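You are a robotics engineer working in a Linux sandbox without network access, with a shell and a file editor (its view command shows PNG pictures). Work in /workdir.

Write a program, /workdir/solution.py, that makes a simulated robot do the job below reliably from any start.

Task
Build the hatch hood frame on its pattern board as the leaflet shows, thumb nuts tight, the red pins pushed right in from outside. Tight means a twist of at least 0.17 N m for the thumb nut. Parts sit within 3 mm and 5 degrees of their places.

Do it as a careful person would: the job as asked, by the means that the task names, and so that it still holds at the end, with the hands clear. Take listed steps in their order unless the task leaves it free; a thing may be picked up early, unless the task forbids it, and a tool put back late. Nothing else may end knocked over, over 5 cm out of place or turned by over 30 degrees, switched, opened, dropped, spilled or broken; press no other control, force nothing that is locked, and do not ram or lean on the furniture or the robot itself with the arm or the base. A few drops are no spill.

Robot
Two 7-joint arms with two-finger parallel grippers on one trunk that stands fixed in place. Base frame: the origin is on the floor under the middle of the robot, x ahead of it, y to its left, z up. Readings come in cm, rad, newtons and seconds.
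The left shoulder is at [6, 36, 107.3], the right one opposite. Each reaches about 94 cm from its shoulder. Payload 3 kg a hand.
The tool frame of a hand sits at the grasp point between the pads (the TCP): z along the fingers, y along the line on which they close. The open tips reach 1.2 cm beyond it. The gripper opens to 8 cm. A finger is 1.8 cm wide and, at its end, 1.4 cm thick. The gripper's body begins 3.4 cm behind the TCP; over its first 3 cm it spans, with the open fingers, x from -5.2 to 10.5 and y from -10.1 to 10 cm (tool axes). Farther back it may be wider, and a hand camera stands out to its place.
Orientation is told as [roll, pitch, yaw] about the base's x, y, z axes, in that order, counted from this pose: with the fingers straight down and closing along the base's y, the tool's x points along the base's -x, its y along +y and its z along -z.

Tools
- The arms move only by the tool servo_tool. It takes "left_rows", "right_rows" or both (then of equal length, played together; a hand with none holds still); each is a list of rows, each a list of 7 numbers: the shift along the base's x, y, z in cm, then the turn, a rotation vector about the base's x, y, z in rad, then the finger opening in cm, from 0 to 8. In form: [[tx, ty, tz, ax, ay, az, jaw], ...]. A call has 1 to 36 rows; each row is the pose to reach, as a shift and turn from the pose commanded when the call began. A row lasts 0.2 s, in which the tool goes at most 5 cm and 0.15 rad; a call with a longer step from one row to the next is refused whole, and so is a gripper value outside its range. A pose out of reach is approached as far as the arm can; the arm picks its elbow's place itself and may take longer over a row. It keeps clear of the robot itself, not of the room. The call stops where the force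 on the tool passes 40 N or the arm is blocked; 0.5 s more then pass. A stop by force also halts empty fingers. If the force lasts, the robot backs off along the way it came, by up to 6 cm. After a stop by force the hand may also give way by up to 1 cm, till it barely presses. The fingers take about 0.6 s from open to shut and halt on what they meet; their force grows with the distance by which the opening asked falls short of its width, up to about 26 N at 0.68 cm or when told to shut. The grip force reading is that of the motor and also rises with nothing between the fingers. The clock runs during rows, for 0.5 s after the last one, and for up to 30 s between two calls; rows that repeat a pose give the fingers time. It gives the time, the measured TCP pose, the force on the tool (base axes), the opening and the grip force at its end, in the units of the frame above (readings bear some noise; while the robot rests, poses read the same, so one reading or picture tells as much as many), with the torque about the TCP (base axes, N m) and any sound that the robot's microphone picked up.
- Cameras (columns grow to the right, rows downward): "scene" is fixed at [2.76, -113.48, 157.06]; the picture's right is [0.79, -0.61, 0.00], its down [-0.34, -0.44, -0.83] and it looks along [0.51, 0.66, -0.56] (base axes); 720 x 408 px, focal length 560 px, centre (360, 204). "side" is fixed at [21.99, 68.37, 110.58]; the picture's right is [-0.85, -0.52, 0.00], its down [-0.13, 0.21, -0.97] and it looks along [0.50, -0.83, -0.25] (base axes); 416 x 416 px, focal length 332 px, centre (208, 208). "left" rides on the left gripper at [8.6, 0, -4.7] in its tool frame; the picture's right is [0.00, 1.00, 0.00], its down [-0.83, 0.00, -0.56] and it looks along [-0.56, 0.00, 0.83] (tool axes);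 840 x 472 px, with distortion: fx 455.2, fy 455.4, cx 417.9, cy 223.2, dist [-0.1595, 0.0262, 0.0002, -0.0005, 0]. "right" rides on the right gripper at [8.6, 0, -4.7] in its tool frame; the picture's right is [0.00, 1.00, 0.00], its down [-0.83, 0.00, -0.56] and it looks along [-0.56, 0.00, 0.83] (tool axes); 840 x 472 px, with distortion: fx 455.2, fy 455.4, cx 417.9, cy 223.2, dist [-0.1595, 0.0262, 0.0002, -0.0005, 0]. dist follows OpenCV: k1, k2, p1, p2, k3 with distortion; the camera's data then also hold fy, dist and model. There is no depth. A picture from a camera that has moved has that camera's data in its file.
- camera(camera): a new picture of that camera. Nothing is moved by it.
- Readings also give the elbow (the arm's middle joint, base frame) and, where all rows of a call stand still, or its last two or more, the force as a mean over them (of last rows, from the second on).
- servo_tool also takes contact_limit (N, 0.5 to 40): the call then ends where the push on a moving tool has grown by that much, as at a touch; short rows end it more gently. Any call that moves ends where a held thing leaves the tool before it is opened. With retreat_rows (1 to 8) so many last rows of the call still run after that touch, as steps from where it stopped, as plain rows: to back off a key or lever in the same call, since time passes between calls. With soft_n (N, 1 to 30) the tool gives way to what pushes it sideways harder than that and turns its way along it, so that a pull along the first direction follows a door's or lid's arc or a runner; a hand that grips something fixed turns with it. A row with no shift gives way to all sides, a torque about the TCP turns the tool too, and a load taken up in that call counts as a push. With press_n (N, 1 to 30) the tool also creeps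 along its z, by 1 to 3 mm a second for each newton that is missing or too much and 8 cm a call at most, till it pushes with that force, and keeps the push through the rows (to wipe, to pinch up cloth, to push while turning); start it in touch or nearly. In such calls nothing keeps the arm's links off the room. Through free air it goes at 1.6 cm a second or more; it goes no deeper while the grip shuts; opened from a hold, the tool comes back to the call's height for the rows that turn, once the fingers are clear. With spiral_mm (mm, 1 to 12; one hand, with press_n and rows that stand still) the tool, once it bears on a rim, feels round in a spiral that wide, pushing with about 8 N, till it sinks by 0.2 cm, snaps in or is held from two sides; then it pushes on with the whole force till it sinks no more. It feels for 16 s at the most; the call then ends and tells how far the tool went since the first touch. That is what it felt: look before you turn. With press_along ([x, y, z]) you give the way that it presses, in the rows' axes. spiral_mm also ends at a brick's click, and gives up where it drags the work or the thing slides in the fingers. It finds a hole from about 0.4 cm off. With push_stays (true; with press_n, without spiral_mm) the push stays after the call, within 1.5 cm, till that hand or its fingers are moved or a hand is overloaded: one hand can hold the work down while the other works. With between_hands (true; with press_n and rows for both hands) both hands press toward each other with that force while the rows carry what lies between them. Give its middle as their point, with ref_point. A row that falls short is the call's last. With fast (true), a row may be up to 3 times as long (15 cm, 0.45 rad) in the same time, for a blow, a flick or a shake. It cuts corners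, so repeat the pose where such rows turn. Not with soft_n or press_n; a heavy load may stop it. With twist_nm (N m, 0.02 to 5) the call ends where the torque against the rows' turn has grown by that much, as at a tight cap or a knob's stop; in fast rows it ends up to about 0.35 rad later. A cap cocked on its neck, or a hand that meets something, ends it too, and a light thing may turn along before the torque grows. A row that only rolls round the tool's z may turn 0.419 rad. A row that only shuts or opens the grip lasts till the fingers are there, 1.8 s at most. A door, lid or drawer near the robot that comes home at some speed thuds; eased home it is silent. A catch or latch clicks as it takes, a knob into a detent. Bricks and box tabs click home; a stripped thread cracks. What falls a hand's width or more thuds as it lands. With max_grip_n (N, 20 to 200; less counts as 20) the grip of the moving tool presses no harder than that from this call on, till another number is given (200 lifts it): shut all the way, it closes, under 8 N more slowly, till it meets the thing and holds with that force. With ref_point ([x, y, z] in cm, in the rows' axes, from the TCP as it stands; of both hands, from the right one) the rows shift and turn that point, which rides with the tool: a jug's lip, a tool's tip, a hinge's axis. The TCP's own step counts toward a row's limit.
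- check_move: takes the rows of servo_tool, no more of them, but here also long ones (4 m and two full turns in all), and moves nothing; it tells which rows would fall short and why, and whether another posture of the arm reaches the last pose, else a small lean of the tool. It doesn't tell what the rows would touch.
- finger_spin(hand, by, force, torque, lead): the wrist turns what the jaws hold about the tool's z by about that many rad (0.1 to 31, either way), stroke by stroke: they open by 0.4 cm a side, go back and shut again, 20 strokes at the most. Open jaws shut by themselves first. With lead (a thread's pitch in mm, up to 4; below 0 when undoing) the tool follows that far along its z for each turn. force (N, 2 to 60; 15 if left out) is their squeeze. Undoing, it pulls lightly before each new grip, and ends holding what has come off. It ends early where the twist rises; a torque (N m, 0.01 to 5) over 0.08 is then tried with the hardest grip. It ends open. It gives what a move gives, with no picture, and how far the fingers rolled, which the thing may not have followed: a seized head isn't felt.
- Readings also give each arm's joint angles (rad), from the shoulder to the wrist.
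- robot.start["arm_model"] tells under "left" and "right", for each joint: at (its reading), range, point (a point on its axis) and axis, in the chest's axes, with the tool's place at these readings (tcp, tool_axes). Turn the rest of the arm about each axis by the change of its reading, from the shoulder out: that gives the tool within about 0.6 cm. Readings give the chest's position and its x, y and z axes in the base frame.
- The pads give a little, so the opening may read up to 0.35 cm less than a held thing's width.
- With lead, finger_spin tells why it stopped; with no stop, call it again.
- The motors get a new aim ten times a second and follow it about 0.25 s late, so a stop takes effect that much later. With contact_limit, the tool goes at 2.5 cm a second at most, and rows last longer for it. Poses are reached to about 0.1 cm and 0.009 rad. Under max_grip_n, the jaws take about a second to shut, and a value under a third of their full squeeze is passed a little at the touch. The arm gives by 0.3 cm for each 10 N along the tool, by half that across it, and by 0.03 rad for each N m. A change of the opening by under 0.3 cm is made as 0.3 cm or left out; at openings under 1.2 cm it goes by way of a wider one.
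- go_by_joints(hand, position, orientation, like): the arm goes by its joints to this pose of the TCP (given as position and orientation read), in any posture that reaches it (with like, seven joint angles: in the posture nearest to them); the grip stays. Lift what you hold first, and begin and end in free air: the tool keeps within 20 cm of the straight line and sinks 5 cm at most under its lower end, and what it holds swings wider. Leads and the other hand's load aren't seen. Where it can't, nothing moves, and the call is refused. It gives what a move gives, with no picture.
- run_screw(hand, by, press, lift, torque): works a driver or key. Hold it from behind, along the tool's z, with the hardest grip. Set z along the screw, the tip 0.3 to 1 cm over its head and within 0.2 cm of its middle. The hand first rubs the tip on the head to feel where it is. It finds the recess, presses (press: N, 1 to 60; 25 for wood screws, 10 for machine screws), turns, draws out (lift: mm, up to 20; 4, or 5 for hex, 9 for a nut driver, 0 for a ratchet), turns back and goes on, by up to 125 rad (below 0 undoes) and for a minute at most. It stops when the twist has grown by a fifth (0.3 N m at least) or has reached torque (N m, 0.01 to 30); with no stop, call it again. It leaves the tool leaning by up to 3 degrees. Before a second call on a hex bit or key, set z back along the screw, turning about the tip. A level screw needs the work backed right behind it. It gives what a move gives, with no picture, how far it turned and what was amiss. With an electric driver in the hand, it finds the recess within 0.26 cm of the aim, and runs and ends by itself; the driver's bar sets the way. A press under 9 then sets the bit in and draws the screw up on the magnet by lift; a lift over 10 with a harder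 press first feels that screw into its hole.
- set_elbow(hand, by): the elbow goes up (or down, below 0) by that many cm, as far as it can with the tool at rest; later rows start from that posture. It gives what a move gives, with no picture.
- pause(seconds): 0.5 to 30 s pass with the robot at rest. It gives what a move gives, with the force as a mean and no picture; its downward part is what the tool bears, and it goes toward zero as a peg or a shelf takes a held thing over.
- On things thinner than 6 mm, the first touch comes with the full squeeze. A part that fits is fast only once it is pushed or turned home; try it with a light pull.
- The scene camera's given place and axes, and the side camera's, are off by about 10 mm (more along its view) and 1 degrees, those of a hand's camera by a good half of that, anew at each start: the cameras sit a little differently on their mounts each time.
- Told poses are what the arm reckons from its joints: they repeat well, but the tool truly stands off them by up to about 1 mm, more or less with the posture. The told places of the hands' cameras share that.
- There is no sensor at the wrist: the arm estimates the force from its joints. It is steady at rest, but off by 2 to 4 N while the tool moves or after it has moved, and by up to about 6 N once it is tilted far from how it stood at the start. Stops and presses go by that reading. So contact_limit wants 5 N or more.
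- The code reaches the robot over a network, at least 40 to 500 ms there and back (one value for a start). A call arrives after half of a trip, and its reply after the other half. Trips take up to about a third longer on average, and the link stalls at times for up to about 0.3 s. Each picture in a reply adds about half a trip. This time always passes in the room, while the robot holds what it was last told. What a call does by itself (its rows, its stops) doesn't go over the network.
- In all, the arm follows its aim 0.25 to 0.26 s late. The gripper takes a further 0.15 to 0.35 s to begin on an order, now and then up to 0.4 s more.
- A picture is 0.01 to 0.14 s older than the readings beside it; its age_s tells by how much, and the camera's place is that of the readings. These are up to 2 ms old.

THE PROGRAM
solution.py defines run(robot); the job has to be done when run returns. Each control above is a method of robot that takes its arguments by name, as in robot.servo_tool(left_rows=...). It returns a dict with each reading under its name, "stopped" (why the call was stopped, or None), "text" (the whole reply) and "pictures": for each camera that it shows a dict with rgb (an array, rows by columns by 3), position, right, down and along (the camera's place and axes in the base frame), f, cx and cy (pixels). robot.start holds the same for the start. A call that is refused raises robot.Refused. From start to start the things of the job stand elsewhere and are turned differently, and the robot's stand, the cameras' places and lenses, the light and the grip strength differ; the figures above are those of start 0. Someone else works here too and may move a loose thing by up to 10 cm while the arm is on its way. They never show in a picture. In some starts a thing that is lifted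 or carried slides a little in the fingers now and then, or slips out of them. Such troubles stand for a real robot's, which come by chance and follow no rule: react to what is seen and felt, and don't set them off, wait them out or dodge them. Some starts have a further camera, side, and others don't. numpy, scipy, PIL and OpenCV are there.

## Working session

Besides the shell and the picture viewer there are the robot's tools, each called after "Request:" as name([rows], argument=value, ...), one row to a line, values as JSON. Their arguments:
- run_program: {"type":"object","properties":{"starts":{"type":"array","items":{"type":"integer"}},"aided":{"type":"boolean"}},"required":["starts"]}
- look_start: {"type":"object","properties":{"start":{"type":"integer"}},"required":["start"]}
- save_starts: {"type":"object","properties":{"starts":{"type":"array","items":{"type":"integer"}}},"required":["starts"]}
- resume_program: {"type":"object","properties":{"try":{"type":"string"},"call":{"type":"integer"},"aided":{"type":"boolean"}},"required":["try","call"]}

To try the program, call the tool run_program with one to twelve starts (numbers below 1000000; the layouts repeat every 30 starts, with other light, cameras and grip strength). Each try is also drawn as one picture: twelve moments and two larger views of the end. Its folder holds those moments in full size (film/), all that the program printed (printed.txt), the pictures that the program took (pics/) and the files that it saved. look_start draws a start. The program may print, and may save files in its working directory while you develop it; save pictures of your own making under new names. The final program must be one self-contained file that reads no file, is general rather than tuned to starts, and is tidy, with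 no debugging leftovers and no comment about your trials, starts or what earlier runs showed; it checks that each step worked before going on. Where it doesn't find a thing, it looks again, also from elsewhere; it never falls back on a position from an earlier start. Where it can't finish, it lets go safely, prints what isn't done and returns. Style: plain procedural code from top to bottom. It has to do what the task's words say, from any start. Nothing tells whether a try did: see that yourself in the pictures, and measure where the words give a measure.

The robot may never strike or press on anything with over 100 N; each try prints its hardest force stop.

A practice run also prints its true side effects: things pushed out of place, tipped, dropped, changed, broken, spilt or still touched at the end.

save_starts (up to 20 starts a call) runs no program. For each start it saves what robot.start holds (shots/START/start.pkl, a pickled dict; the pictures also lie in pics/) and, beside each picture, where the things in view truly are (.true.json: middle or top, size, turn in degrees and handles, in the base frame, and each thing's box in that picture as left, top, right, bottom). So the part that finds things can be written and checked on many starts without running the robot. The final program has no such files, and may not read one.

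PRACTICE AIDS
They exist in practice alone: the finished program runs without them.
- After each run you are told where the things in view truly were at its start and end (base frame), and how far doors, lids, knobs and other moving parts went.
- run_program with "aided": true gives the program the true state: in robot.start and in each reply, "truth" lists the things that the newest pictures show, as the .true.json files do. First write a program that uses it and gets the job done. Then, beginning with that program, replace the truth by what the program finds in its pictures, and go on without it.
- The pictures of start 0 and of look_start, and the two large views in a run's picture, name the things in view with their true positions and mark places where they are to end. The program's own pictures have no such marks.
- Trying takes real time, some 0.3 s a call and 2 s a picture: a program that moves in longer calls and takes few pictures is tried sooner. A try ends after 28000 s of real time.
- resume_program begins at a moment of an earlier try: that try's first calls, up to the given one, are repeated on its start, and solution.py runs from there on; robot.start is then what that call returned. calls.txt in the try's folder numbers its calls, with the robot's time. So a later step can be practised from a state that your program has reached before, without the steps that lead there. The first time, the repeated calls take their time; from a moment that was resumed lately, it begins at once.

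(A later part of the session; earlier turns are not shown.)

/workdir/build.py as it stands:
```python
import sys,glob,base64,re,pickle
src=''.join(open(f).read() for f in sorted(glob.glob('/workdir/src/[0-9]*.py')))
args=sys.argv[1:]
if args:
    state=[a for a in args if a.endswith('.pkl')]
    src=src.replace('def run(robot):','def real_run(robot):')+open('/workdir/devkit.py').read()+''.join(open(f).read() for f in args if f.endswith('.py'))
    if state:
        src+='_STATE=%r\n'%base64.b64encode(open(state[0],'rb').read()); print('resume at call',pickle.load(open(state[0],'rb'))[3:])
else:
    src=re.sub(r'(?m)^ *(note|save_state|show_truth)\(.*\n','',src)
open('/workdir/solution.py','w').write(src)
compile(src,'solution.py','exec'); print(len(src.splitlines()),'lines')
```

```bash
cd /workdir && wc -l src/*.py devkit.py build.py exp/e8.py exp/e4.py && cat src/1_shapes.py
```

```text
  262 src/1_shapes.py
  231 src/2_vision.py
   94 src/3_arms.py
  144 src/4_moves.py
  114 src/5_looking.py
  146 src/6_planning.py
  134 src/7_survey.py
  172 src/8_handling.py
   33 src/9_job.py
   58 devkit.py
   12 build.py
   26 exp/e8.py
   26 exp/e4.py
 1452 total
"""Builds the hatch hood frame: pads, deck mounts, thumb nuts, bows, pins and battens.

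Parts are found and measured by fitting their edges in the pictures of the hand cameras.
Lengths are in cm, angles in rad, and poses are 4 x 4 matrices in the base frame.
"""
import itertools

import cv2
import numpy as np
from numpy import pi
from numpy.linalg import inv, norm
from scipy.spatial.transform import Rotation

X, Y, Z = np.eye(3)
HANDS = ("right", "left")
OTHER = {"right": "left", "left": "right"}


# ---------------------------------------------------------------- poses

def unit(v):
    return v / np.maximum(norm(v, axis=-1, keepdims=True), 1e-9)


def rigid(shift=(0, 0, 0), turn=(0, 0, 0)):
    pose = np.eye(4)
    pose[:3, :3] = cv2.Rodrigues(np.array(turn, float))[0]
    pose[:3, 3] = shift
    return pose


def flat(x, y, z, yaw=0.0):
    return rigid((x, y, z), (0, 0, yaw))


def frame(origin, z_axis, y_hint=None):
    """The pose at origin with this z axis and its y axis nearest to the hint."""
    z = unit(np.array(z_axis, float))
    if y_hint is None:
        y_hint = Y if abs(z[1]) < 0.9 else X
    x = unit(np.cross(y_hint, z))
    pose = rigid(origin)
    pose[:3, :3] = np.column_stack([x, np.cross(z, x), z])
    return pose


def shifted(pose, shift):
    return rigid(shift) @ pose


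def turned(pose, turn, about):
    return rigid(about) @ rigid(turn=turn) @ rigid(-np.asarray(about)) @ pose


def transform(pose, points):
    return np.asarray(points, float) @ pose[:3, :3].T + pose[:3, 3]


def turn_between(start, end):
    return Rotation.from_matrix(end[:3, :3] @ start[:3, :3].T).as_rotvec()


def between_poses(a, b, share):
    return shifted(turned(a, share * turn_between(a, b), a[:3, 3]), share * (b[:3, 3] - a[:3, 3]))


def distance(a, b):
    return norm(a[:3, 3] - b[:3, 3])


def yaw_of(pose):
    return np.arctan2(pose[1, 0], pose[0, 0])


def wrap(angle):
    return (angle + pi) % (2 * pi) - pi


# ---------------------------------------------------------------- shapes
# A shape holds edge samples (point, tangent, the normals of both faces, and a signed radius
# where the edge is the contour of a rod) and solids (pose, half sizes, round or not).

def shape(edges=(), solids=()):
    return {"edges": np.vstack([np.zeros((0, 13)), *edges]), "solids": list(solids)}


def join(*shapes):
    return shape([s["edges"] for s in shapes], [solid for s in shapes for solid in s["solids"]])


def placed(pose, body):
    edges = body["edges"].copy()
    edges[:, :12] = (edges[:, :12].reshape(-1, 3) @ pose[:3, :3].T).reshape(-1, 12)
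    edges[:, :3] += pose[:3, 3]
    return shape([edges], [(pose @ at, half, is_round) for at, half, is_round in body["solids"]])


def segment(a, b, face, other_face, radius=0.0):
    a, b = np.array(a, float), np.array(b, float)
    length = norm(b - a)
    count = int(max(1, min(length / 0.14, 12), length / 0.4))
    points = a + np.outer((np.arange(count) + 0.5) / count, b - a)
    return np.c_[points, np.tile(np.r_[unit(b - a), face, other_face, radius], (count, 1))]


def circle(centre, axis, radius, walled=False):
    at = frame(centre, axis)
    angles = np.linspace(0, 2 * pi, int(max(24, 30 * radius)), endpoint=False)
    radial = np.outer(np.cos(angles), at[:3, 0]) + np.outer(np.sin(angles), at[:3, 1])
    face = np.tile(at[:3, 2], (len(angles), 1))
    return np.c_[at[:3, 3] + radius * radial, np.cross(face, radial), face,
                 radial if walled else face, 0 * angles]


def prism_edges(corners, z0, z1):
    corners = np.array(corners, float)
    following = np.roll(corners, -1, axis=0)
    sides = unit(np.cross(np.c_[following - corners, np.zeros(len(corners))], Z))
    edges = []
    for k, (a, b) in enumerate(zip(corners, following)):
        edges += [segment([*a, z0], [*a, z1], sides[k - 1], sides[k]),
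                  segment([*a, z1], [*b, z1], sides[k], Z),
                  segment([*a, z0], [*b, z0], sides[k], -Z)]
    return edges


def box_solid(xs, ys, zs):
    low, high = np.sort([xs, ys, zs], axis=1).T
    return rigid((low + high) / 2), (high - low) / 2, False


def rod_solid(a, b, radius):
    a, b = np.array(a, float), np.array(b, float)
    return frame((a + b) / 2, b - a), np.array([radius, radius, norm(b - a) / 2]), True


def box(xs, ys, zs):
    (x0, x1), (y0, y1) = sorted(xs), sorted(ys)
    return shape(prism_edges([(x0, y0), (x1, y0), (x1, y1), (x0, y1)], *zs), [box_solid(xs, ys, zs)])


def rod(a, b, radius, caps=(False, True)):
    axis = np.subtract(b, a)
    edges = [segment(a, b, Z, Z, side * radius) for side in (1, -1)]
    edges += [circle(end, side * axis, radius, walled=True)
              for end, side, shown in zip((a, b), (-1, 1), caps) if shown]
    return shape(edges, [rod_solid(a, b, radius)])


def hole(centre, axis, radius):
    return shape([circle(centre, axis, radius)])


def surface_points(body, step=0.45):
    """Points all over the solids of a shape, to keep the arms away from."""
    clouds = []
    for at, half, is_round in body["solids"]:
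        spacing = max(step, np.sort(half)[1] / 16)
        grid = np.stack(np.meshgrid(*[np.linspace(-1, 1, int(2 * h / spacing) + 2) for h in half]), -1)
        grid = grid[np.abs(grid).max(-1) == 1]
        if is_round:
            grid[:, :2] = unit(grid[:, :2]) * np.abs(grid[:, :2]).max(1, keepdims=True)
        clouds.append(transform(at, grid * half))
    return np.vstack(clouds)


# ---------------------------------------------------------------- the kit

SIGNS = (1, -1)
CORNERS = list(itertools.product(SIGNS, SIGNS))
BOARD_THICKNESS, PAD_THICKNESS, PLATE_THICKNESS = 1.2, 1.2, 0.5
STUD_X, STUD_Y, STUD_HEIGHT = 5.8, 13.0, 3.0
FORK_OFFSET, FORK_HALF_WIDTH, PIN_HEIGHT = 5.2, 0.94, 2.2
BOW_HEIGHT, PEG_SPACING = 15.0, 5.5
NUT_HEIGHT, PIN_LENGTH, PIN_RADIUS = 2.0, 2.38, 0.74


def board_shape():
    pieces = [box((-13.5, 13.5), (-17, 17), (-BOARD_THICKNESS, 0))]
    for grow in (-0.06, 0.06):
        line = [(sx * 8.19 + (1.48 + grow) * np.cos(a), sy * 7.98 + (1.48 + grow) * np.sin(a), 0)
                for k, (sx, sy) in enumerate([(1, 1), (-1, 1), (-1, -1), (1, -1)])
                for a in np.linspace(k * pi / 2, (k + 1) * pi / 2, 5)]
        pieces.append(shape([segment(line[k - 1], line[k], Z, Z) for k in range(len(line))]))
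    for sx, sy in CORNERS:
        x, y = sx * STUD_X, sy * STUD_Y
        pieces += [hole((sx * 12.2, sy * 9.0, 0.02), Z, 0.39), rod((x, y, 0), (x, y, STUD_HEIGHT), 0.26)]
    return join(*pieces)


def pad_shape():
    top = PAD_THICKNESS
    return join(box((-13.2, 13.2), (-1.8, 1.8), (0, top)),
                *[hole((s * STUD_X, 0, top), Z, 0.345) for s in SIGNS],
                *[rod((s * 8.3, 0, top), (s * 8.3, 0, 1.9), 0.25) for s in SIGNS])


def mount_shape():
    """The origin lies under the stud hole, and x points to the fork."""
    top, fork = PLATE_THICKNESS, FORK_OFFSET
    pieces = [box((-1.4, 6.8), (-1.4, 1.4), (0, top)), hole((0, 0, top), Z, 0.345), hole((2.5, 0, top), Z, 0.345)]
    for s in SIGNS:
        pieces += [box((fork - 1.36, fork + 1.36), (s * 0.47, s * FORK_HALF_WIDTH), (top, 3.28)),
                   box((fork + s * 1.06, fork + s * 1.36), (-0.47, 0.47), (top, 1.6)),
                   hole((fork, s * FORK_HALF_WIDTH, PIN_HEIGHT), s * Y, 0.36),
                   hole((fork, s * 0.47, PIN_HEIGHT), -s * Y, 0.36)]
    return join(*pieces)


def nut_shape():
    knob, bore = rod((0, 0, 0.8), (0, 0, NUT_HEIGHT), 1.16, caps=(True, True)), NUT_HEIGHT - 0.1
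    return join(shape([knob["edges"]], [rod_solid((0, 0, 0.8), (0, 0, bore), 1.16)]), rod((0, 0, 0), (0, 0, 0.8), 0.72, caps=(True, False)),
                hole((0, 0, NUT_HEIGHT), Z, 0.42), hole((0, 0, bore), Z, 0.32))


def bow_shape():
    """The origin lies midway between the feet, and y runs from foot to foot."""
    bend, top = 5.0, BOW_HEIGHT
    pieces = [rod((0, bend - STUD_Y, top), (0, STUD_Y - bend, top), 1.09, caps=(False, False))]
    for s in SIGNS:
        y = s * STUD_Y
        arc = [(0, y - s * bend * (1 - np.cos(a)), top - bend * (1 - np.sin(a))) for a in np.linspace(0, pi / 2, 11)]
        line = [(0, y, 6.4)] + arc
        pieces += [rod(a, b, 1.09, caps=(False, False)) for a, b in zip(line, line[1:])]
        pieces += [rod((0, y, 3.85), (0, y, 6.35), 1.39), box((-1, 1), (y - 0.4, y + 0.4), (0, 3.2)),
                   hole((0, y + 0.4, 1.7), Y, 0.36), hole((0, y - 0.4, 1.7), -Y, 0.36)]
    pieces += [rod((0, k * PEG_SPACING, top + 1.1), (0, k * PEG_SPACING, top + 2.55), 0.27) for k in (-1, 0, 1)]
    return join(*pieces)


def pin_shape():
    """The origin lies on the face of the collar, and x points to the tip."""
    octagon = [(0.8 * np.cos(a), 0.8 * np.sin(a)) for a in np.arange(0.5, 8) * pi / 4]
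    along_x = frame((0, 0, 0), X, Z)
    pieces = [rod((0, 0, 0), (PIN_LENGTH, 0, 0), 0.25), rod((-1.0, 0, 0), (-0.31, 0, 0), 0.545, caps=(False, False))]
    for back, front in ((-0.31, 0.0), (-2.55, -1.0)):
        solid = rod_solid((0, 0, back), (0, 0, front), PIN_RADIUS - 0.02)
        pieces.append(placed(along_x, shape(prism_edges(octagon, back, front), [solid])))
    return join(*pieces)


def batten_shape():
    return join(box((-12.8, 12.8), (-1, 1), (0, 1.05)), *[hole((s * 11, 0, 1.05), Z, 0.395) for s in SIGNS])


def rack_shape():
    pieces = [box((-15.0, 15.0), (-5.66, 5.66), (0, 0.8))]
    for sx, sy in CORNERS:
        pieces += [box((sx * 11.9, sx * 14.1), (sy * 1.89, sy * 5.31), (0.8, 2.6)),
                   hole((sx * 6.0, sy * 4.46, 0.82), Z, 0.39)]
    return join(*pieces)


def leaflet_shape():
    """The leaning leaflet, from its lower edge."""
    return placed(rigid(turn=0.53 * Y), box((0, 0.6), (-21.2, 21.2), (0, 31.5)))


SHAPES = {"board": board_shape(), "pad": pad_shape(), "mount": mount_shape(), "nut": nut_shape(),
          "bow": bow_shape(), "pin": pin_shape(), "batten": batten_shape(), "rack": rack_shape(),
          "leaflet": leaflet_shape(), "unseen": join(*[box((-20, 20), (s * 28, s * 55), (0, 19)) for s in SIGNS])}
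CLOUDS = {kind: surface_points(body) for kind, body in SHAPES.items()}
```

```bash
cd /workdir && cat src/2_vision.py
```

```text
# ---------------------------------------------------------------- edges in pictures
# A view holds a picture, its gradients, its lens, the camera's pose ("eye") and the solids of
# the robot that may hide things ("arms").

def make_view(picture):
    image = cv2.GaussianBlur(picture["rgb"].astype(np.float32), (0, 0), 0.7)
    axes = Rotation.from_matrix(np.column_stack([picture[k] for k in ("right", "down", "along")]))
    told = rigid(picture["position"], axes.as_rotvec())
    return {"image": image, "told": told, "eye": told, "arms": [],
            "gradients": [cv2.Scharr(image, -1, dx, 1 - dx, scale=1 / 32) for dx in (1, 0)],
            "focal": np.array([picture["f"], picture.get("fy", picture["f"])]),
            "centre": np.array([picture["cx"], picture["cy"]]),
            "dist": np.array(picture.get("dist", np.zeros(5)), float)}


def project(view, points):
    """Pixels of points that are given in the camera's frame."""
    depth = np.maximum(points[..., 2], 0.5)
    x, y = np.clip(points[..., 0] / depth, -3, 3), np.clip(points[..., 1] / depth, -3, 3)
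    k1, k2, p1, p2, k3 = view["dist"]
    r = x * x + y * y
    gain = 1 + r * (k1 + r * (k2 + r * k3))
    bent = np.stack([x * gain + 2 * p1 * x * y + p2 * (r + 2 * x * x),
                     y * gain + 2 * p2 * x * y + p1 * (r + 2 * y * y)], -1)
    return bent * view["focal"] + view["centre"]


def in_picture(view, points, border=4):
    pixels = project(view, points)
    size = np.array(view["image"].shape[1::-1])
    return (points[..., 2] > 1) & (pixels > border).all(-1) & (pixels < size - border).all(-1)


def sample(image, pixels):
    pixels = pixels.astype(np.float32)
    return cv2.remap(image, pixels[..., 0], pixels[..., 1], cv2.INTER_CUBIC, borderMode=cv2.BORDER_REPLICATE)


def hidden(points, eye, solids, grow):
    """Which points have one of the solids between them and the eye."""
    result = np.zeros(len(points), bool)
    if not solids or not len(points):
        return result
    sight = unit(points - eye)
    for at, half, is_round in solids:
        middle = at[:3, 3] - eye
        near = np.flatnonzero(~result & (middle @ middle - (sight @ middle) ** 2 < (norm(half) + 0.3) ** 2))
        if not len(near):
            continue
        start = (points[near] - at[:3, 3]) @ at[:3, :3]
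        way = (eye - points[near]) @ at[:3, :3] + 1e-9
        limits = np.array([(s * (half + grow) - start) / way for s in SIGNS])
        enter, leave = limits.min(0).max(1), limits.max(0).min(1)
        if is_round:
            a, b = (way[:, :2] ** 2).sum(1), (start[:, :2] * way[:, :2]).sum(1)
            root = np.sqrt(np.maximum(b * b - a * ((start[:, :2] ** 2).sum(1) - (half[0] + grow) ** 2), 0))
            enter, leave = np.maximum(enter, (-b - root) / a), np.minimum(leave, (-b + root) / a)
        result[near] = np.maximum(enter, 0.03 / norm(way, axis=1) * (grow > 0)) < np.minimum(leave, 1)
    return result


def outline(body, eye):
    """Points and tangents of the edges that a shape shows to an eye in its own frame."""
    edges = body["edges"]
    points, tangents, radius = edges[:, :3].copy(), edges[:, 3:6], edges[:, 12:]
    sight = eye - points
    facing = ((sight * edges[:, 6:9]).sum(1) > 0) | ((sight * edges[:, 9:12]).sum(1) > 0) | (radius[:, 0] != 0)
    across = sight - tangents * (sight * tangents).sum(1, keepdims=True)
    ratio = np.minimum(np.abs(radius) / np.maximum(norm(across, axis=1, keepdims=True), 1e-6), 1)
    points += np.abs(radius) * ratio * unit(across) + radius * np.sqrt(1 - ratio ** 2) * np.cross(tangents, unit(across))
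    facing &= norm(across, axis=1) > 0.15 * norm(sight, axis=1)
    points, tangents = points[facing], tangents[facing]
    free = ~hidden(points, eye, body["solids"], -0.03)
    return points[free], tangents[free]


def visible_edges(view, body, pose, blockers):
    """The outline of a shape, in its own frame, without what the picture misses or other things hide."""
    to_camera = inv(view["eye"]) @ pose
    points, tangents = outline(body, inv(to_camera)[:3, 3])
    keep = np.flatnonzero(in_picture(view, transform(to_camera, points)))
    world, eye = transform(pose, points[keep]), view["eye"][:3, 3]
    keep = keep[~(hidden(world, eye, view["arms"], 0.08) | hidden(world, eye, blockers, -0.08))]
    keep = keep[np.linspace(0, len(keep) - 1, min(len(keep), 700)).astype(int)]
    return points[keep], tangents[keep]


def edge_candidates(view, points, tangents, reach):
    """Across each expected edge: the normal in the picture, and the offset and strength of the edges there."""
    pixels = project(view, points)
    along = unit(project(view, points + 0.01 * tangents) - pixels)
    normal = along[:, ::-1] * (-1, 1)
    steps = np.arange(-reach - 1, reach + 2.0)
    line = pixels[:, None] + steps[:, None] * normal[:, None]
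    gx, gy = (sum(sample(g, line + k * along[:, None]) for k in (-1.5, 0, 1.5)) / 3 for g in view["gradients"])
    across, lengthwise = (((gx * d[:, :1, None] + gy * d[:, 1:, None]) ** 2).mean(2) for d in (normal, along))
    strength = np.maximum(across - 3 * lengthwise, 0) / (across + lengthwise + 9)
    before, here, after = (np.log(across[:, k:k + len(steps) - 2] + 1e-3) for k in range(3))
    peak = (here >= before) & (here > after)
    offsets = steps[1:-1] + peak * 0.5 * (before - after) / np.minimum(before - 2 * here + after, -1e-6)
    return normal, offsets, strength[:, 1:-1] * peak


def settle(x, jacobian, offsets, strength, widths):
    """Draws the parameters to the nearest edges, ever more narrowly. Returns them and each point's match."""
    rows = np.arange(len(offsets))
    for width in widths:
        misses = offsets - (jacobian @ x)[:, None]
        weights = strength / (1 + (misses / width) ** 2) ** 2
        best = weights.argmax(1)
        weighted = jacobian.T * weights[rows, best] / (2.0 + width ** 2)
        x = np.linalg.solve(weighted @ jacobian + np.eye(len(x)), weighted @ offsets[rows, best])
    return x, (strength * np.exp(-0.5 * ((offsets - (jacobian @ x)[:, None]) / 1.1) ** 2)).max(1)


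def promising_starts(jacobian, offsets, strength, reach):
    """Among random parameters, a few distinct ones that put the outline near many edges."""
    trials = np.random.default_rng(0).normal(size=(2500, jacobian.shape[1]))
    nearness = cv2.GaussianBlur(cv2.dilate(strength.astype(np.float32), np.ones((1, 1 + 2 * (reach // 12 + 1)))), (5, 1), 0)
    nearness = np.pad(nearness, ((0, 0), (1, 1)))
    rows = np.arange(0, len(offsets), 1 + len(offsets) // 500)
    shifts = trials @ jacobian[rows].T + offsets[rows, reach]
    columns = np.clip(np.rint(shifts - 2 * offsets[rows, reach]).astype(int) + reach + 1, 0, 2 * reach + 2)
    starts = []
    for k in np.argsort(-nearness[rows, columns].sum(1))[:80]:
        if len(starts) < 8 and all(np.abs(shifts[k] - shifts[j]).mean() > 0.08 * reach for j in starts):
            starts.append(k)
    return list(trials[starts])


def fit(body, views, place, spread, blockers=()):
    """Finds the parameters that lay a shape's outline on the edges in the views.

    place(parameters) gives the shape's pose as each view has it; the parameters are expected
    within about spread of zero. Also returns the share of the outline that met an edge, and
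    the number of outline points in sight.
    """
    spread = np.array(spread, float)
    x, match = np.zeros(len(spread)), np.zeros(0)
    for stage in range(3):
        def to_cameras(at):
            return [inv(view["eye"]) @ pose for view, pose in zip(views, place(at * spread))]

        poses, nudged = to_cameras(x), [to_cameras(x + 0.01 * e) for e in np.eye(len(x))]
        seen = []
        for k, view in enumerate(views):
            points, tangents = visible_edges(view, body, view["eye"] @ poses[k], blockers)
            if len(points) >= 5:
                here = transform(poses[k], points)
                flow = [project(view, transform(other[k], points)) - project(view, here) for other in nudged]
                seen.append((view, here, tangents @ poses[k][:3, :3].T, np.stack(flow, -1) / 0.01))
        if not seen:
            return x * spread, 0.0, 0
        typical = np.median(np.concatenate([norm(flow, axis=(1, 2)) for *_, flow in seen]))
        reach = int(np.clip(2.2 * typical, 5, (60, 9, 5)[stage]))
        found = [edge_candidates(view, points, tangents, reach) for view, points, tangents, _ in seen]
        jacobian = np.vstack([np.einsum("ni,nik->nk", f[0], s[3]) for f, s in zip(found, seen)])
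        offsets, strength = (np.vstack([f[k] for f in found]) for k in (1, 2))
        offsets += (jacobian @ x)[:, None]
        fine = [2.0, 1.5, 1.2, 1.0, 1.0]
        results = [settle(x, jacobian, offsets, strength, fine)]
        if stage < 2:
            results.append(settle(x, jacobian, offsets, strength, [*np.geomspace(reach, 2.5, 7), *fine]))
        if stage == 0 and reach > 5:
            results += [settle(start, jacobian, offsets, strength, [2 + reach / 10, 2.5, *fine])
                        for start in promising_starts(jacobian, offsets, strength, reach)]
        x, match = max(results, key=lambda r: r[1].sum() - 0.3 * r[0] @ r[0])
    return x * spread, float(match.mean()), len(match)


def fit_pose(body, views, guess, spread, blockers=(), pivot=(0, 0, 0)):
    """Refines a pose by shifts along, and turns about, the shape's own axes through the pivot."""
    free = np.flatnonzero(spread)

    def pose_for(values):
        change = np.zeros(6)
        change[free] = values
        return guess @ rigid(np.add(pivot, change[:3]), change[3:]) @ rigid(np.negative(pivot))

    values, quality, count = fit(body, views, lambda v: [pose_for(v)] * len(views), np.array(spread)[free], blockers)
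    return pose_for(values), quality, count


# ---------------------------------------------------------------- searching the bench

def edge_map(views, area, height, scale):
    """The edges that the views agree on at one height, seen from above, by their doubled angle."""
    xs, ys = (np.arange(low, high, 1 / scale) for low, high in area)
    grid = np.stack(np.meshgrid(xs, ys, [height], indexing="ij"), -1)[:, :, 0]
    total, weight = np.zeros((len(xs), len(ys), 2), np.float32), np.zeros((len(xs), len(ys)), np.float32)
    for view in views:
        points = transform(inv(view["eye"]), grid)
        coarse = grid[::4, ::4]
        free = ~hidden(coarse.reshape(-1, 3), view["eye"][:3, 3], view["arms"], 0.3).reshape(coarse.shape[:2])
        usable = in_picture(view, points) & np.kron(free, np.ones((4, 4), bool))[:len(xs), :len(ys)]
        usable = cv2.erode(usable.astype(np.float32), np.ones((3, 3))) * np.minimum(1, (40 / norm(points, axis=2)) ** 3)
        image = sample(view["image"], project(view, points))
        gx, gy = (cv2.Scharr(image, -1, dx, 1 - dx, scale=1 / 32) for dx in (0, 1))
        xx, yy, xy = (gx * gx).mean(2), (gy * gy).mean(2), (gx * gy).mean(2)
        total += np.dstack([xx - yy, 2 * xy]) * (usable / (xx + yy + 60))[..., None]
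        weight += usable
    return total / np.maximum(weight, 0.5)[..., None]


def search(body, views, area, base, yaws, count, scale=7):
    """The likeliest poses of a shape that rests at height base, with their scores."""
    points, tangents = outline(body, 1000 * Z)
    levels = np.round(points[:, 2], 1)
    common = [z for z in np.unique(levels) if np.mean(levels == z) > 0.15]
    maps = {z: edge_map(views, area, base + z, scale) for z in common}
    half = int(norm(points[:, :2], axis=1).max() * scale) + 2
    scores = []
    for yaw in yaws:
        score = 0
        for z in common:
            cells = np.rint(transform(flat(0, 0, 0, yaw), points[levels == z])[:, :2] * scale).astype(int) + half
            doubled = 2 * (np.arctan2(tangents[levels == z, 1], tangents[levels == z, 0]) + yaw + pi / 2)
            for k, wave in enumerate((np.cos, np.sin)):
                kernel = np.zeros((2 * half + 1, 2 * half + 1), np.float32)
                np.add.at(kernel, tuple(cells.T), wave(doubled))
                score = score + cv2.filter2D(maps[z][..., k], -1, kernel, borderType=cv2.BORDER_CONSTANT)
        scores.append(score / np.isin(levels, common).sum())
    best, which = np.max(scores, 0), np.argmax(scores, 0)
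    found = []
    for _ in range(count):
        i, j = np.unravel_index(best.argmax(), best.shape)
        found.append((flat(area[0][0] + i / scale, area[1][0] + j / scale, base, yaws[which[i, j]]), float(best[i, j])))
        cv2.circle(best, (int(j), int(i)), int(1.2 * scale), -1, -1)
    return found
```

```bash
cd /workdir && cat src/3_arms.py src/4_moves.py
```

```text
# ---------------------------------------------------------------- the arms

SHOULDERS = {"right": np.array([6.0, -36.0, 107.3]), "left": np.array([6.0, 36.0, 107.3])}
UPPER_ARM, FOREARM, FOREARM_KINK, WRIST_BACK, WRIST_OFFSET = 32.66, 39.28, 0.212, 20.7, 8.8
LONGEST_SPAN = 71.4
ROLL_MIDDLE, ROLL_RANGE = {"right": 0.785, "left": -0.785}, 2.86
FINGERS_DOWN = rigid(turn=pi * Y)
CAMERA = frame((8.6, 0, -4.75), (-0.5624, 0, 0.8269)) @ flat(0, 0, 0, pi / 2)
CAMERA_SOLIDS = [rod_solid((2.8, 0, -9.3), (8.6, 0, -6.9), 0.7), (CAMERA @ rigid(-1.05 * Z), np.array([1.5, 1.45, 1.15]), False)]
HAND_SOLIDS = {hand: [box_solid((-2.2, 2.2), (-10.1, 10.1), (-6.5, -3.4)), box_solid((-3.2, 3.2), (-10.2, 10.2), (-10.8, -6.5)),
                      box_solid((-5.2, -2.2), (-1.7, 1.7), (-8.1, -4.5)), box_solid((-1, 1), (0, 13 * side), (-11.3, -9.5)),
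                      box_solid((-2.5, 2.5), (0, -8.8 * side), (-15.5, -10.8)), rod_solid((0, 0, -10.8), (0, 0, -16), 4.5)]
               for hand, side in zip(HANDS, SIGNS)}


def hand_pose(position, yaw=0.0, lean=(0, 0, 0)):
    """A hand that points down with this yaw, and is then leaned by a turn about a level axis."""
    return rigid(position, lean) @ flat(0, 0, 0, yaw) @ FINGERS_DOWN


def posture(hand, pose):
    """How the arm stands with its forearm untwisted: elbow, wrist frame, span of the arm, roll of the hand, bend of the wrist."""
    shoulder, fingers = SHOULDERS[hand], pose[:3, 2]
    to_flange = pose[:3, 3] - WRIST_BACK * fingers - shoulder
    out = unit(to_flange - fingers * (to_flange @ fingers))
    wrist = shoulder + to_flange - WRIST_OFFSET * out
    span, line = norm(wrist - shoulder), unit(wrist - shoulder)
    along = min((span ** 2 + UPPER_ARM ** 2 - FOREARM ** 2) / (2 * span), UPPER_ARM)
    elbow = shoulder + along * line - np.sqrt(UPPER_ARM ** 2 - along ** 2) * unit(fingers - line * (fingers @ line))
    roll = ROLL_MIDDLE[hand] + wrap(np.arctan2(-out @ pose[:3, 1], -out @ pose[:3, 0]) - ROLL_MIDDLE[hand])
    bend = np.arctan2((wrist - elbow) @ out, (wrist - elbow) @ fingers) - FOREARM_KINK
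    return elbow, frame(wrist, fingers, np.cross(out, fingers)), span, roll, bend


def reachable(hand, pose, spare=0.0):
    _, wrist, span, roll, bend = posture(hand, pose)
    return (26 < span < LONGEST_SPAN - spare and abs(roll - ROLL_MIDDLE[hand]) < ROLL_RANGE - 0.2 - 0.2 * spare
            and bend > -0.3 and abs(wrist[2, 1]) < 0.88 - 0.1 * spare and wrist[2, 0] > -0.9)


def finger_solids(opening):
    return [box_solid((-width, width), (s * opening / 2, s * (opening / 2 + thickness)), zs) for s in SIGNS
            for width, thickness, zs in ((0.9, 1.4, (-0.5, 1.2)), (1.0, 2.0, (-1.8, -0.5)), (1.05, 2.6, (-3.4, -1.8)))]


def arm_solids(hand, pose):
    """The solids from the gripper's body up to the elbow."""
    elbow, wrist, *_ = posture(hand, pose)
    centre, side, back = wrist[:3, 3], wrist[:3, 1], unit(elbow - wrist[:3, 3])
    housing = box_solid((-13.2, 0), (-4.6, 4.6), (-8.2, 5.1))
    return [(pose @ at, half, is_round) for at, half, is_round in HAND_SOLIDS[hand] + CAMERA_SOLIDS] + [
        (wrist @ housing[0], *housing[1:]), rod_solid(centre - 5.6 * side, centre + 12.5 * side, 5.4),
        rod_solid(centre + 8.5 * side, centre + 5 * side + 20 * back, 4.2), rod_solid(centre + 14 * back, elbow, 6.5)]


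def gap(solids, points, limit=3.0):
    """The least distance from the points to the solids, if under the limit; below zero for a point inside."""
    centres = np.array([at[:3, 3] for at, _, _ in solids])
    radii = np.array([norm(half) for _, half, _ in solids]) + limit
    points = points[((points > (centres - radii[:, None]).min(0)) & (points < (centres + radii[:, None]).max(0))).all(1)]
    near = (points ** 2).sum(1) - 2 * centres @ points.T < (radii ** 2 - (centres ** 2).sum(1))[:, None]
    for (at, half, is_round), mask in zip(solids, near):
        if mask.any():
            local = np.abs((points[mask] - at[:3, 3]) @ at[:3, :3])
            if is_round:
                local[:, 0], local[:, 1] = np.hypot(local[:, 0], local[:, 1]), -9
            beyond = local - half
            limit = min(limit, (norm(np.maximum(beyond, 0), axis=1) + np.minimum(beyond.max(1), 0)).min())
    return limit


def lowest(solids):
    return min(at[2, 3] - (np.hypot(*at[2, :2]) * half[0] + abs(at[2, 2]) * half[2] if is_round else np.abs(at[2, :3]) @ half)
               for at, half, is_round in solids)


def yaw_and_lean(hand, pose):
    """The arguments of hand_pose for this pose, with the yaw counted within the range of the wrist."""
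    axis = np.cross(-Z, pose[:3, 2])
    lean = unit(axis) * np.arctan2(norm(axis), -pose[2, 2])
    yaw = yaw_of(rigid(turn=-lean) @ pose @ FINGERS_DOWN)
    x, y, _ = pose[:3, 3] - SHOULDERS[hand]
    expected = np.arctan2(y, x) + posture(hand, pose)[3]
    return expected + wrap(yaw - expected), lean


def between(hand, start, end, step, turn):
    """Poses from start, which is left out, to end, at most step and turn apart."""
    (yaw0, lean0), (yaw1, lean1) = yaw_and_lean(hand, start), yaw_and_lean(hand, end)
    count = int(max(distance(start, end) / step, (abs(yaw1 - yaw0) + norm(lean1 - lean0)) / turn)) + 1
    return [hand_pose(start[:3, 3] + t * (end[:3, 3] - start[:3, 3]), yaw0 + t * (yaw1 - yaw0), lean0 + t * (lean1 - lean0))
            for t in np.arange(1, count + 1) / count]


# ---------------------------------------------------------------- moving

rig = {}  # the robot, its latest readings, and for each hand its pose, its opening, its load and its camera's true place


def reading(hand, name):
    return np.array(rig["readings"][f"{hand}_{name}"], float)


def read_pose(hand):
    turn = Rotation.from_euler("xyz", reading(hand, "orientation")).as_rotvec()
    return rigid(reading(hand, "position"), turn) @ FINGERS_DOWN


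def tool(hand):
    return rig["pose"][hand]


def command(name, **arguments):
    """Calls the robot. The coarse pose readings replace the expected poses only where they clearly differ."""
    reply = getattr(rig["robot"], name)(**arguments)
    rig["readings"].update(reply)
    for hand in HANDS:
        read = read_pose(hand)
        if distance(read, tool(hand)) > 0.25 or norm(turn_between(read, tool(hand))) > 0.015:
            rig["pose"][hand] = read
    return reply


def play(hand, poses, **options):
    """Runs the hand through the poses, a row for each. Returns why it stopped, or None."""
    for k in range(0, len(poses), 36):
        start, batch = tool(hand), poses[k:k + 36]
        rows = [[*(pose[:3, 3] - start[:3, 3]), *turn_between(start, pose), rig["opening"][hand]] for pose in batch]
        rig["pose"][hand] = batch[-1]
        stopped = command("servo_tool", **{f"{hand}_rows": np.round(rows, 4).tolist()}, **options)["stopped"]
        if stopped:
            rig["pose"][hand] = read_pose(hand)
            return stopped
    return None


def move(hand, *targets, step=3.0, turn=0.12, **options):
    """Straight moves from target to target."""
    poses = [tool(hand)]
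    for target in targets:
        if not np.allclose(poses[-1], target):
            poses += between(hand, poses[-1], target, step, turn)
    return play(hand, poses[1:] + poses[-1:], **options)


def set_fingers(hand, opening, **options):
    rig["opening"][hand] = opening
    play(hand, [tool(hand)] * 3, **options)
    return float(reading(hand, "finger_gap"))


# ---------------------------------------------------------------- keeping clear

things = []  # what stands on the bench: kind, pose, and whether it has been built in
bench = {}  # the height of the top, and the board


class Trouble(Exception):
    """A step did not work."""


def robot_solids(hand, pose, opening):
    return [(pose @ at, half, is_round) for at, half, is_round in finger_solids(opening)] + arm_solids(hand, pose)


def obstacles(hand, *left_out):
    """Points on all things but the ones left out, and on the other arm."""
    other = OTHER[hand]
    arm = surface_points(shape(solids=robot_solids(other, tool(other), rig["opening"][other])), 2.0)
    return np.vstack([arm] + [transform(thing["pose"], CLOUDS[thing["kind"]]) for thing in things
                              if not any(thing is one for one in left_out)])


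def room(hand, pose, opening, points, load=()):
    """The room that is left round the arm, beyond a margin that grows from the fingers to the elbow."""
    solids = robot_solids(hand, pose, opening)
    groups = [(solids[:6], 0.05), (solids[6:-4], 0.35), (solids[-4:], 1.3)]
    if load:
        groups.append(([(pose @ at, half, is_round) for at, half, is_round in load], 0.0))
    return min(min(gap(group, points), lowest(group) - bench["top"]) - margin for group, margin in groups)


def within_reach(hand, pose):
    """The pose, drawn toward the shoulder as far as the arm needs."""
    inward = unit((SHOULDERS[hand] - pose[:3, 3]) * (1, 1, 0))
    return shifted(pose, inward * 1.2 * max(0.0, posture(hand, pose)[2] - LONGEST_SPAN + 0.5))


def route(hand, start, goal, opening, points, load=()):
    """The corners of a short and roomy way from start to goal, or None."""
    ends = [(pose, room(hand, pose, opening, points, load)) for pose in (start, goal)]
    ways = [[start, goal]]
    for out_start, out_goal in ((0, 0), (8, 0), (0, 8), (8, 8)):
        first, last = (shifted(pose, out * unit(-pose[:3, 2] * (1, 1, 0) + 0.02 * unit(SHOULDERS[hand] - pose[:3, 3])))
                       for pose, out in ((start, out_start), (goal, out_goal)))
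        for lift in (0, 1.5, 3, 5, 7.5, 11, 15, 19, 24):
            height = max(start[2, 3], goal[2, 3]) + lift
            if height < bench["top"] + 42:
                tops = [within_reach(hand, shifted(pose, (height - pose[2, 3]) * Z)) for pose in (first, last)]
                ways.append([start, first, *tops, last, goal])
    lengths = [0.04 * sum(map(distance, way, way[1:])) for way in ways]
    least, best = np.inf, None
    for k in np.argsort(lengths):
        cost = lengths[k]
        for pose in (pose for a, b in zip(ways[k], ways[k][1:]) for pose in between(hand, a, b, 1.5, 0.12)):
            if cost >= least:
                break
            left = room(hand, pose, opening, points, load) if reachable(hand, pose, -0.6) else -np.inf
            needed = min(0.3, *(min(there, 0.2) - 0.2 + 0.03 * distance(pose, end) for end, there in ends))
            cost += np.inf if left < needed else max(0.0, 1.2 - left) ** 2
        if cost < least:
            least, best = cost, ways[k][1:]
    return best


def raise_elbow(hand):
    """The clearances are reckoned with the elbow up, so it is put back there once it has drifted."""
    if norm(reading(hand, "elbow") - posture(hand, tool(hand))[0]) > 5:
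        command("set_elbow", hand=hand, by=30)


def travel(hand, goal):
    """Takes the hand, with what it holds, to the goal by a free way."""
    held = rig["held"][hand]
    load = placed(held["in_hand"], SHAPES[held["kind"]])["solids"] if held else ()
    corners = route(hand, tool(hand), goal, rig["opening"][hand], obstacles(hand, held), load)
    if corners is None:
        raise Trouble(f"there is no free way for the {hand} hand")
    stopped = move(hand, *corners, step=2.0 if held else 3.5)
    raise_elbow(hand)
    if stopped or distance(tool(hand), goal) > 0.4 or norm(turn_between(tool(hand), goal)) > 0.03:
        raise Trouble(f"the {hand} hand did not get through ({stopped})")


def park(hand):
    travel(hand, hand_pose((42, 1.15 * SHOULDERS[hand][1], bench["top"] + 33)))
```

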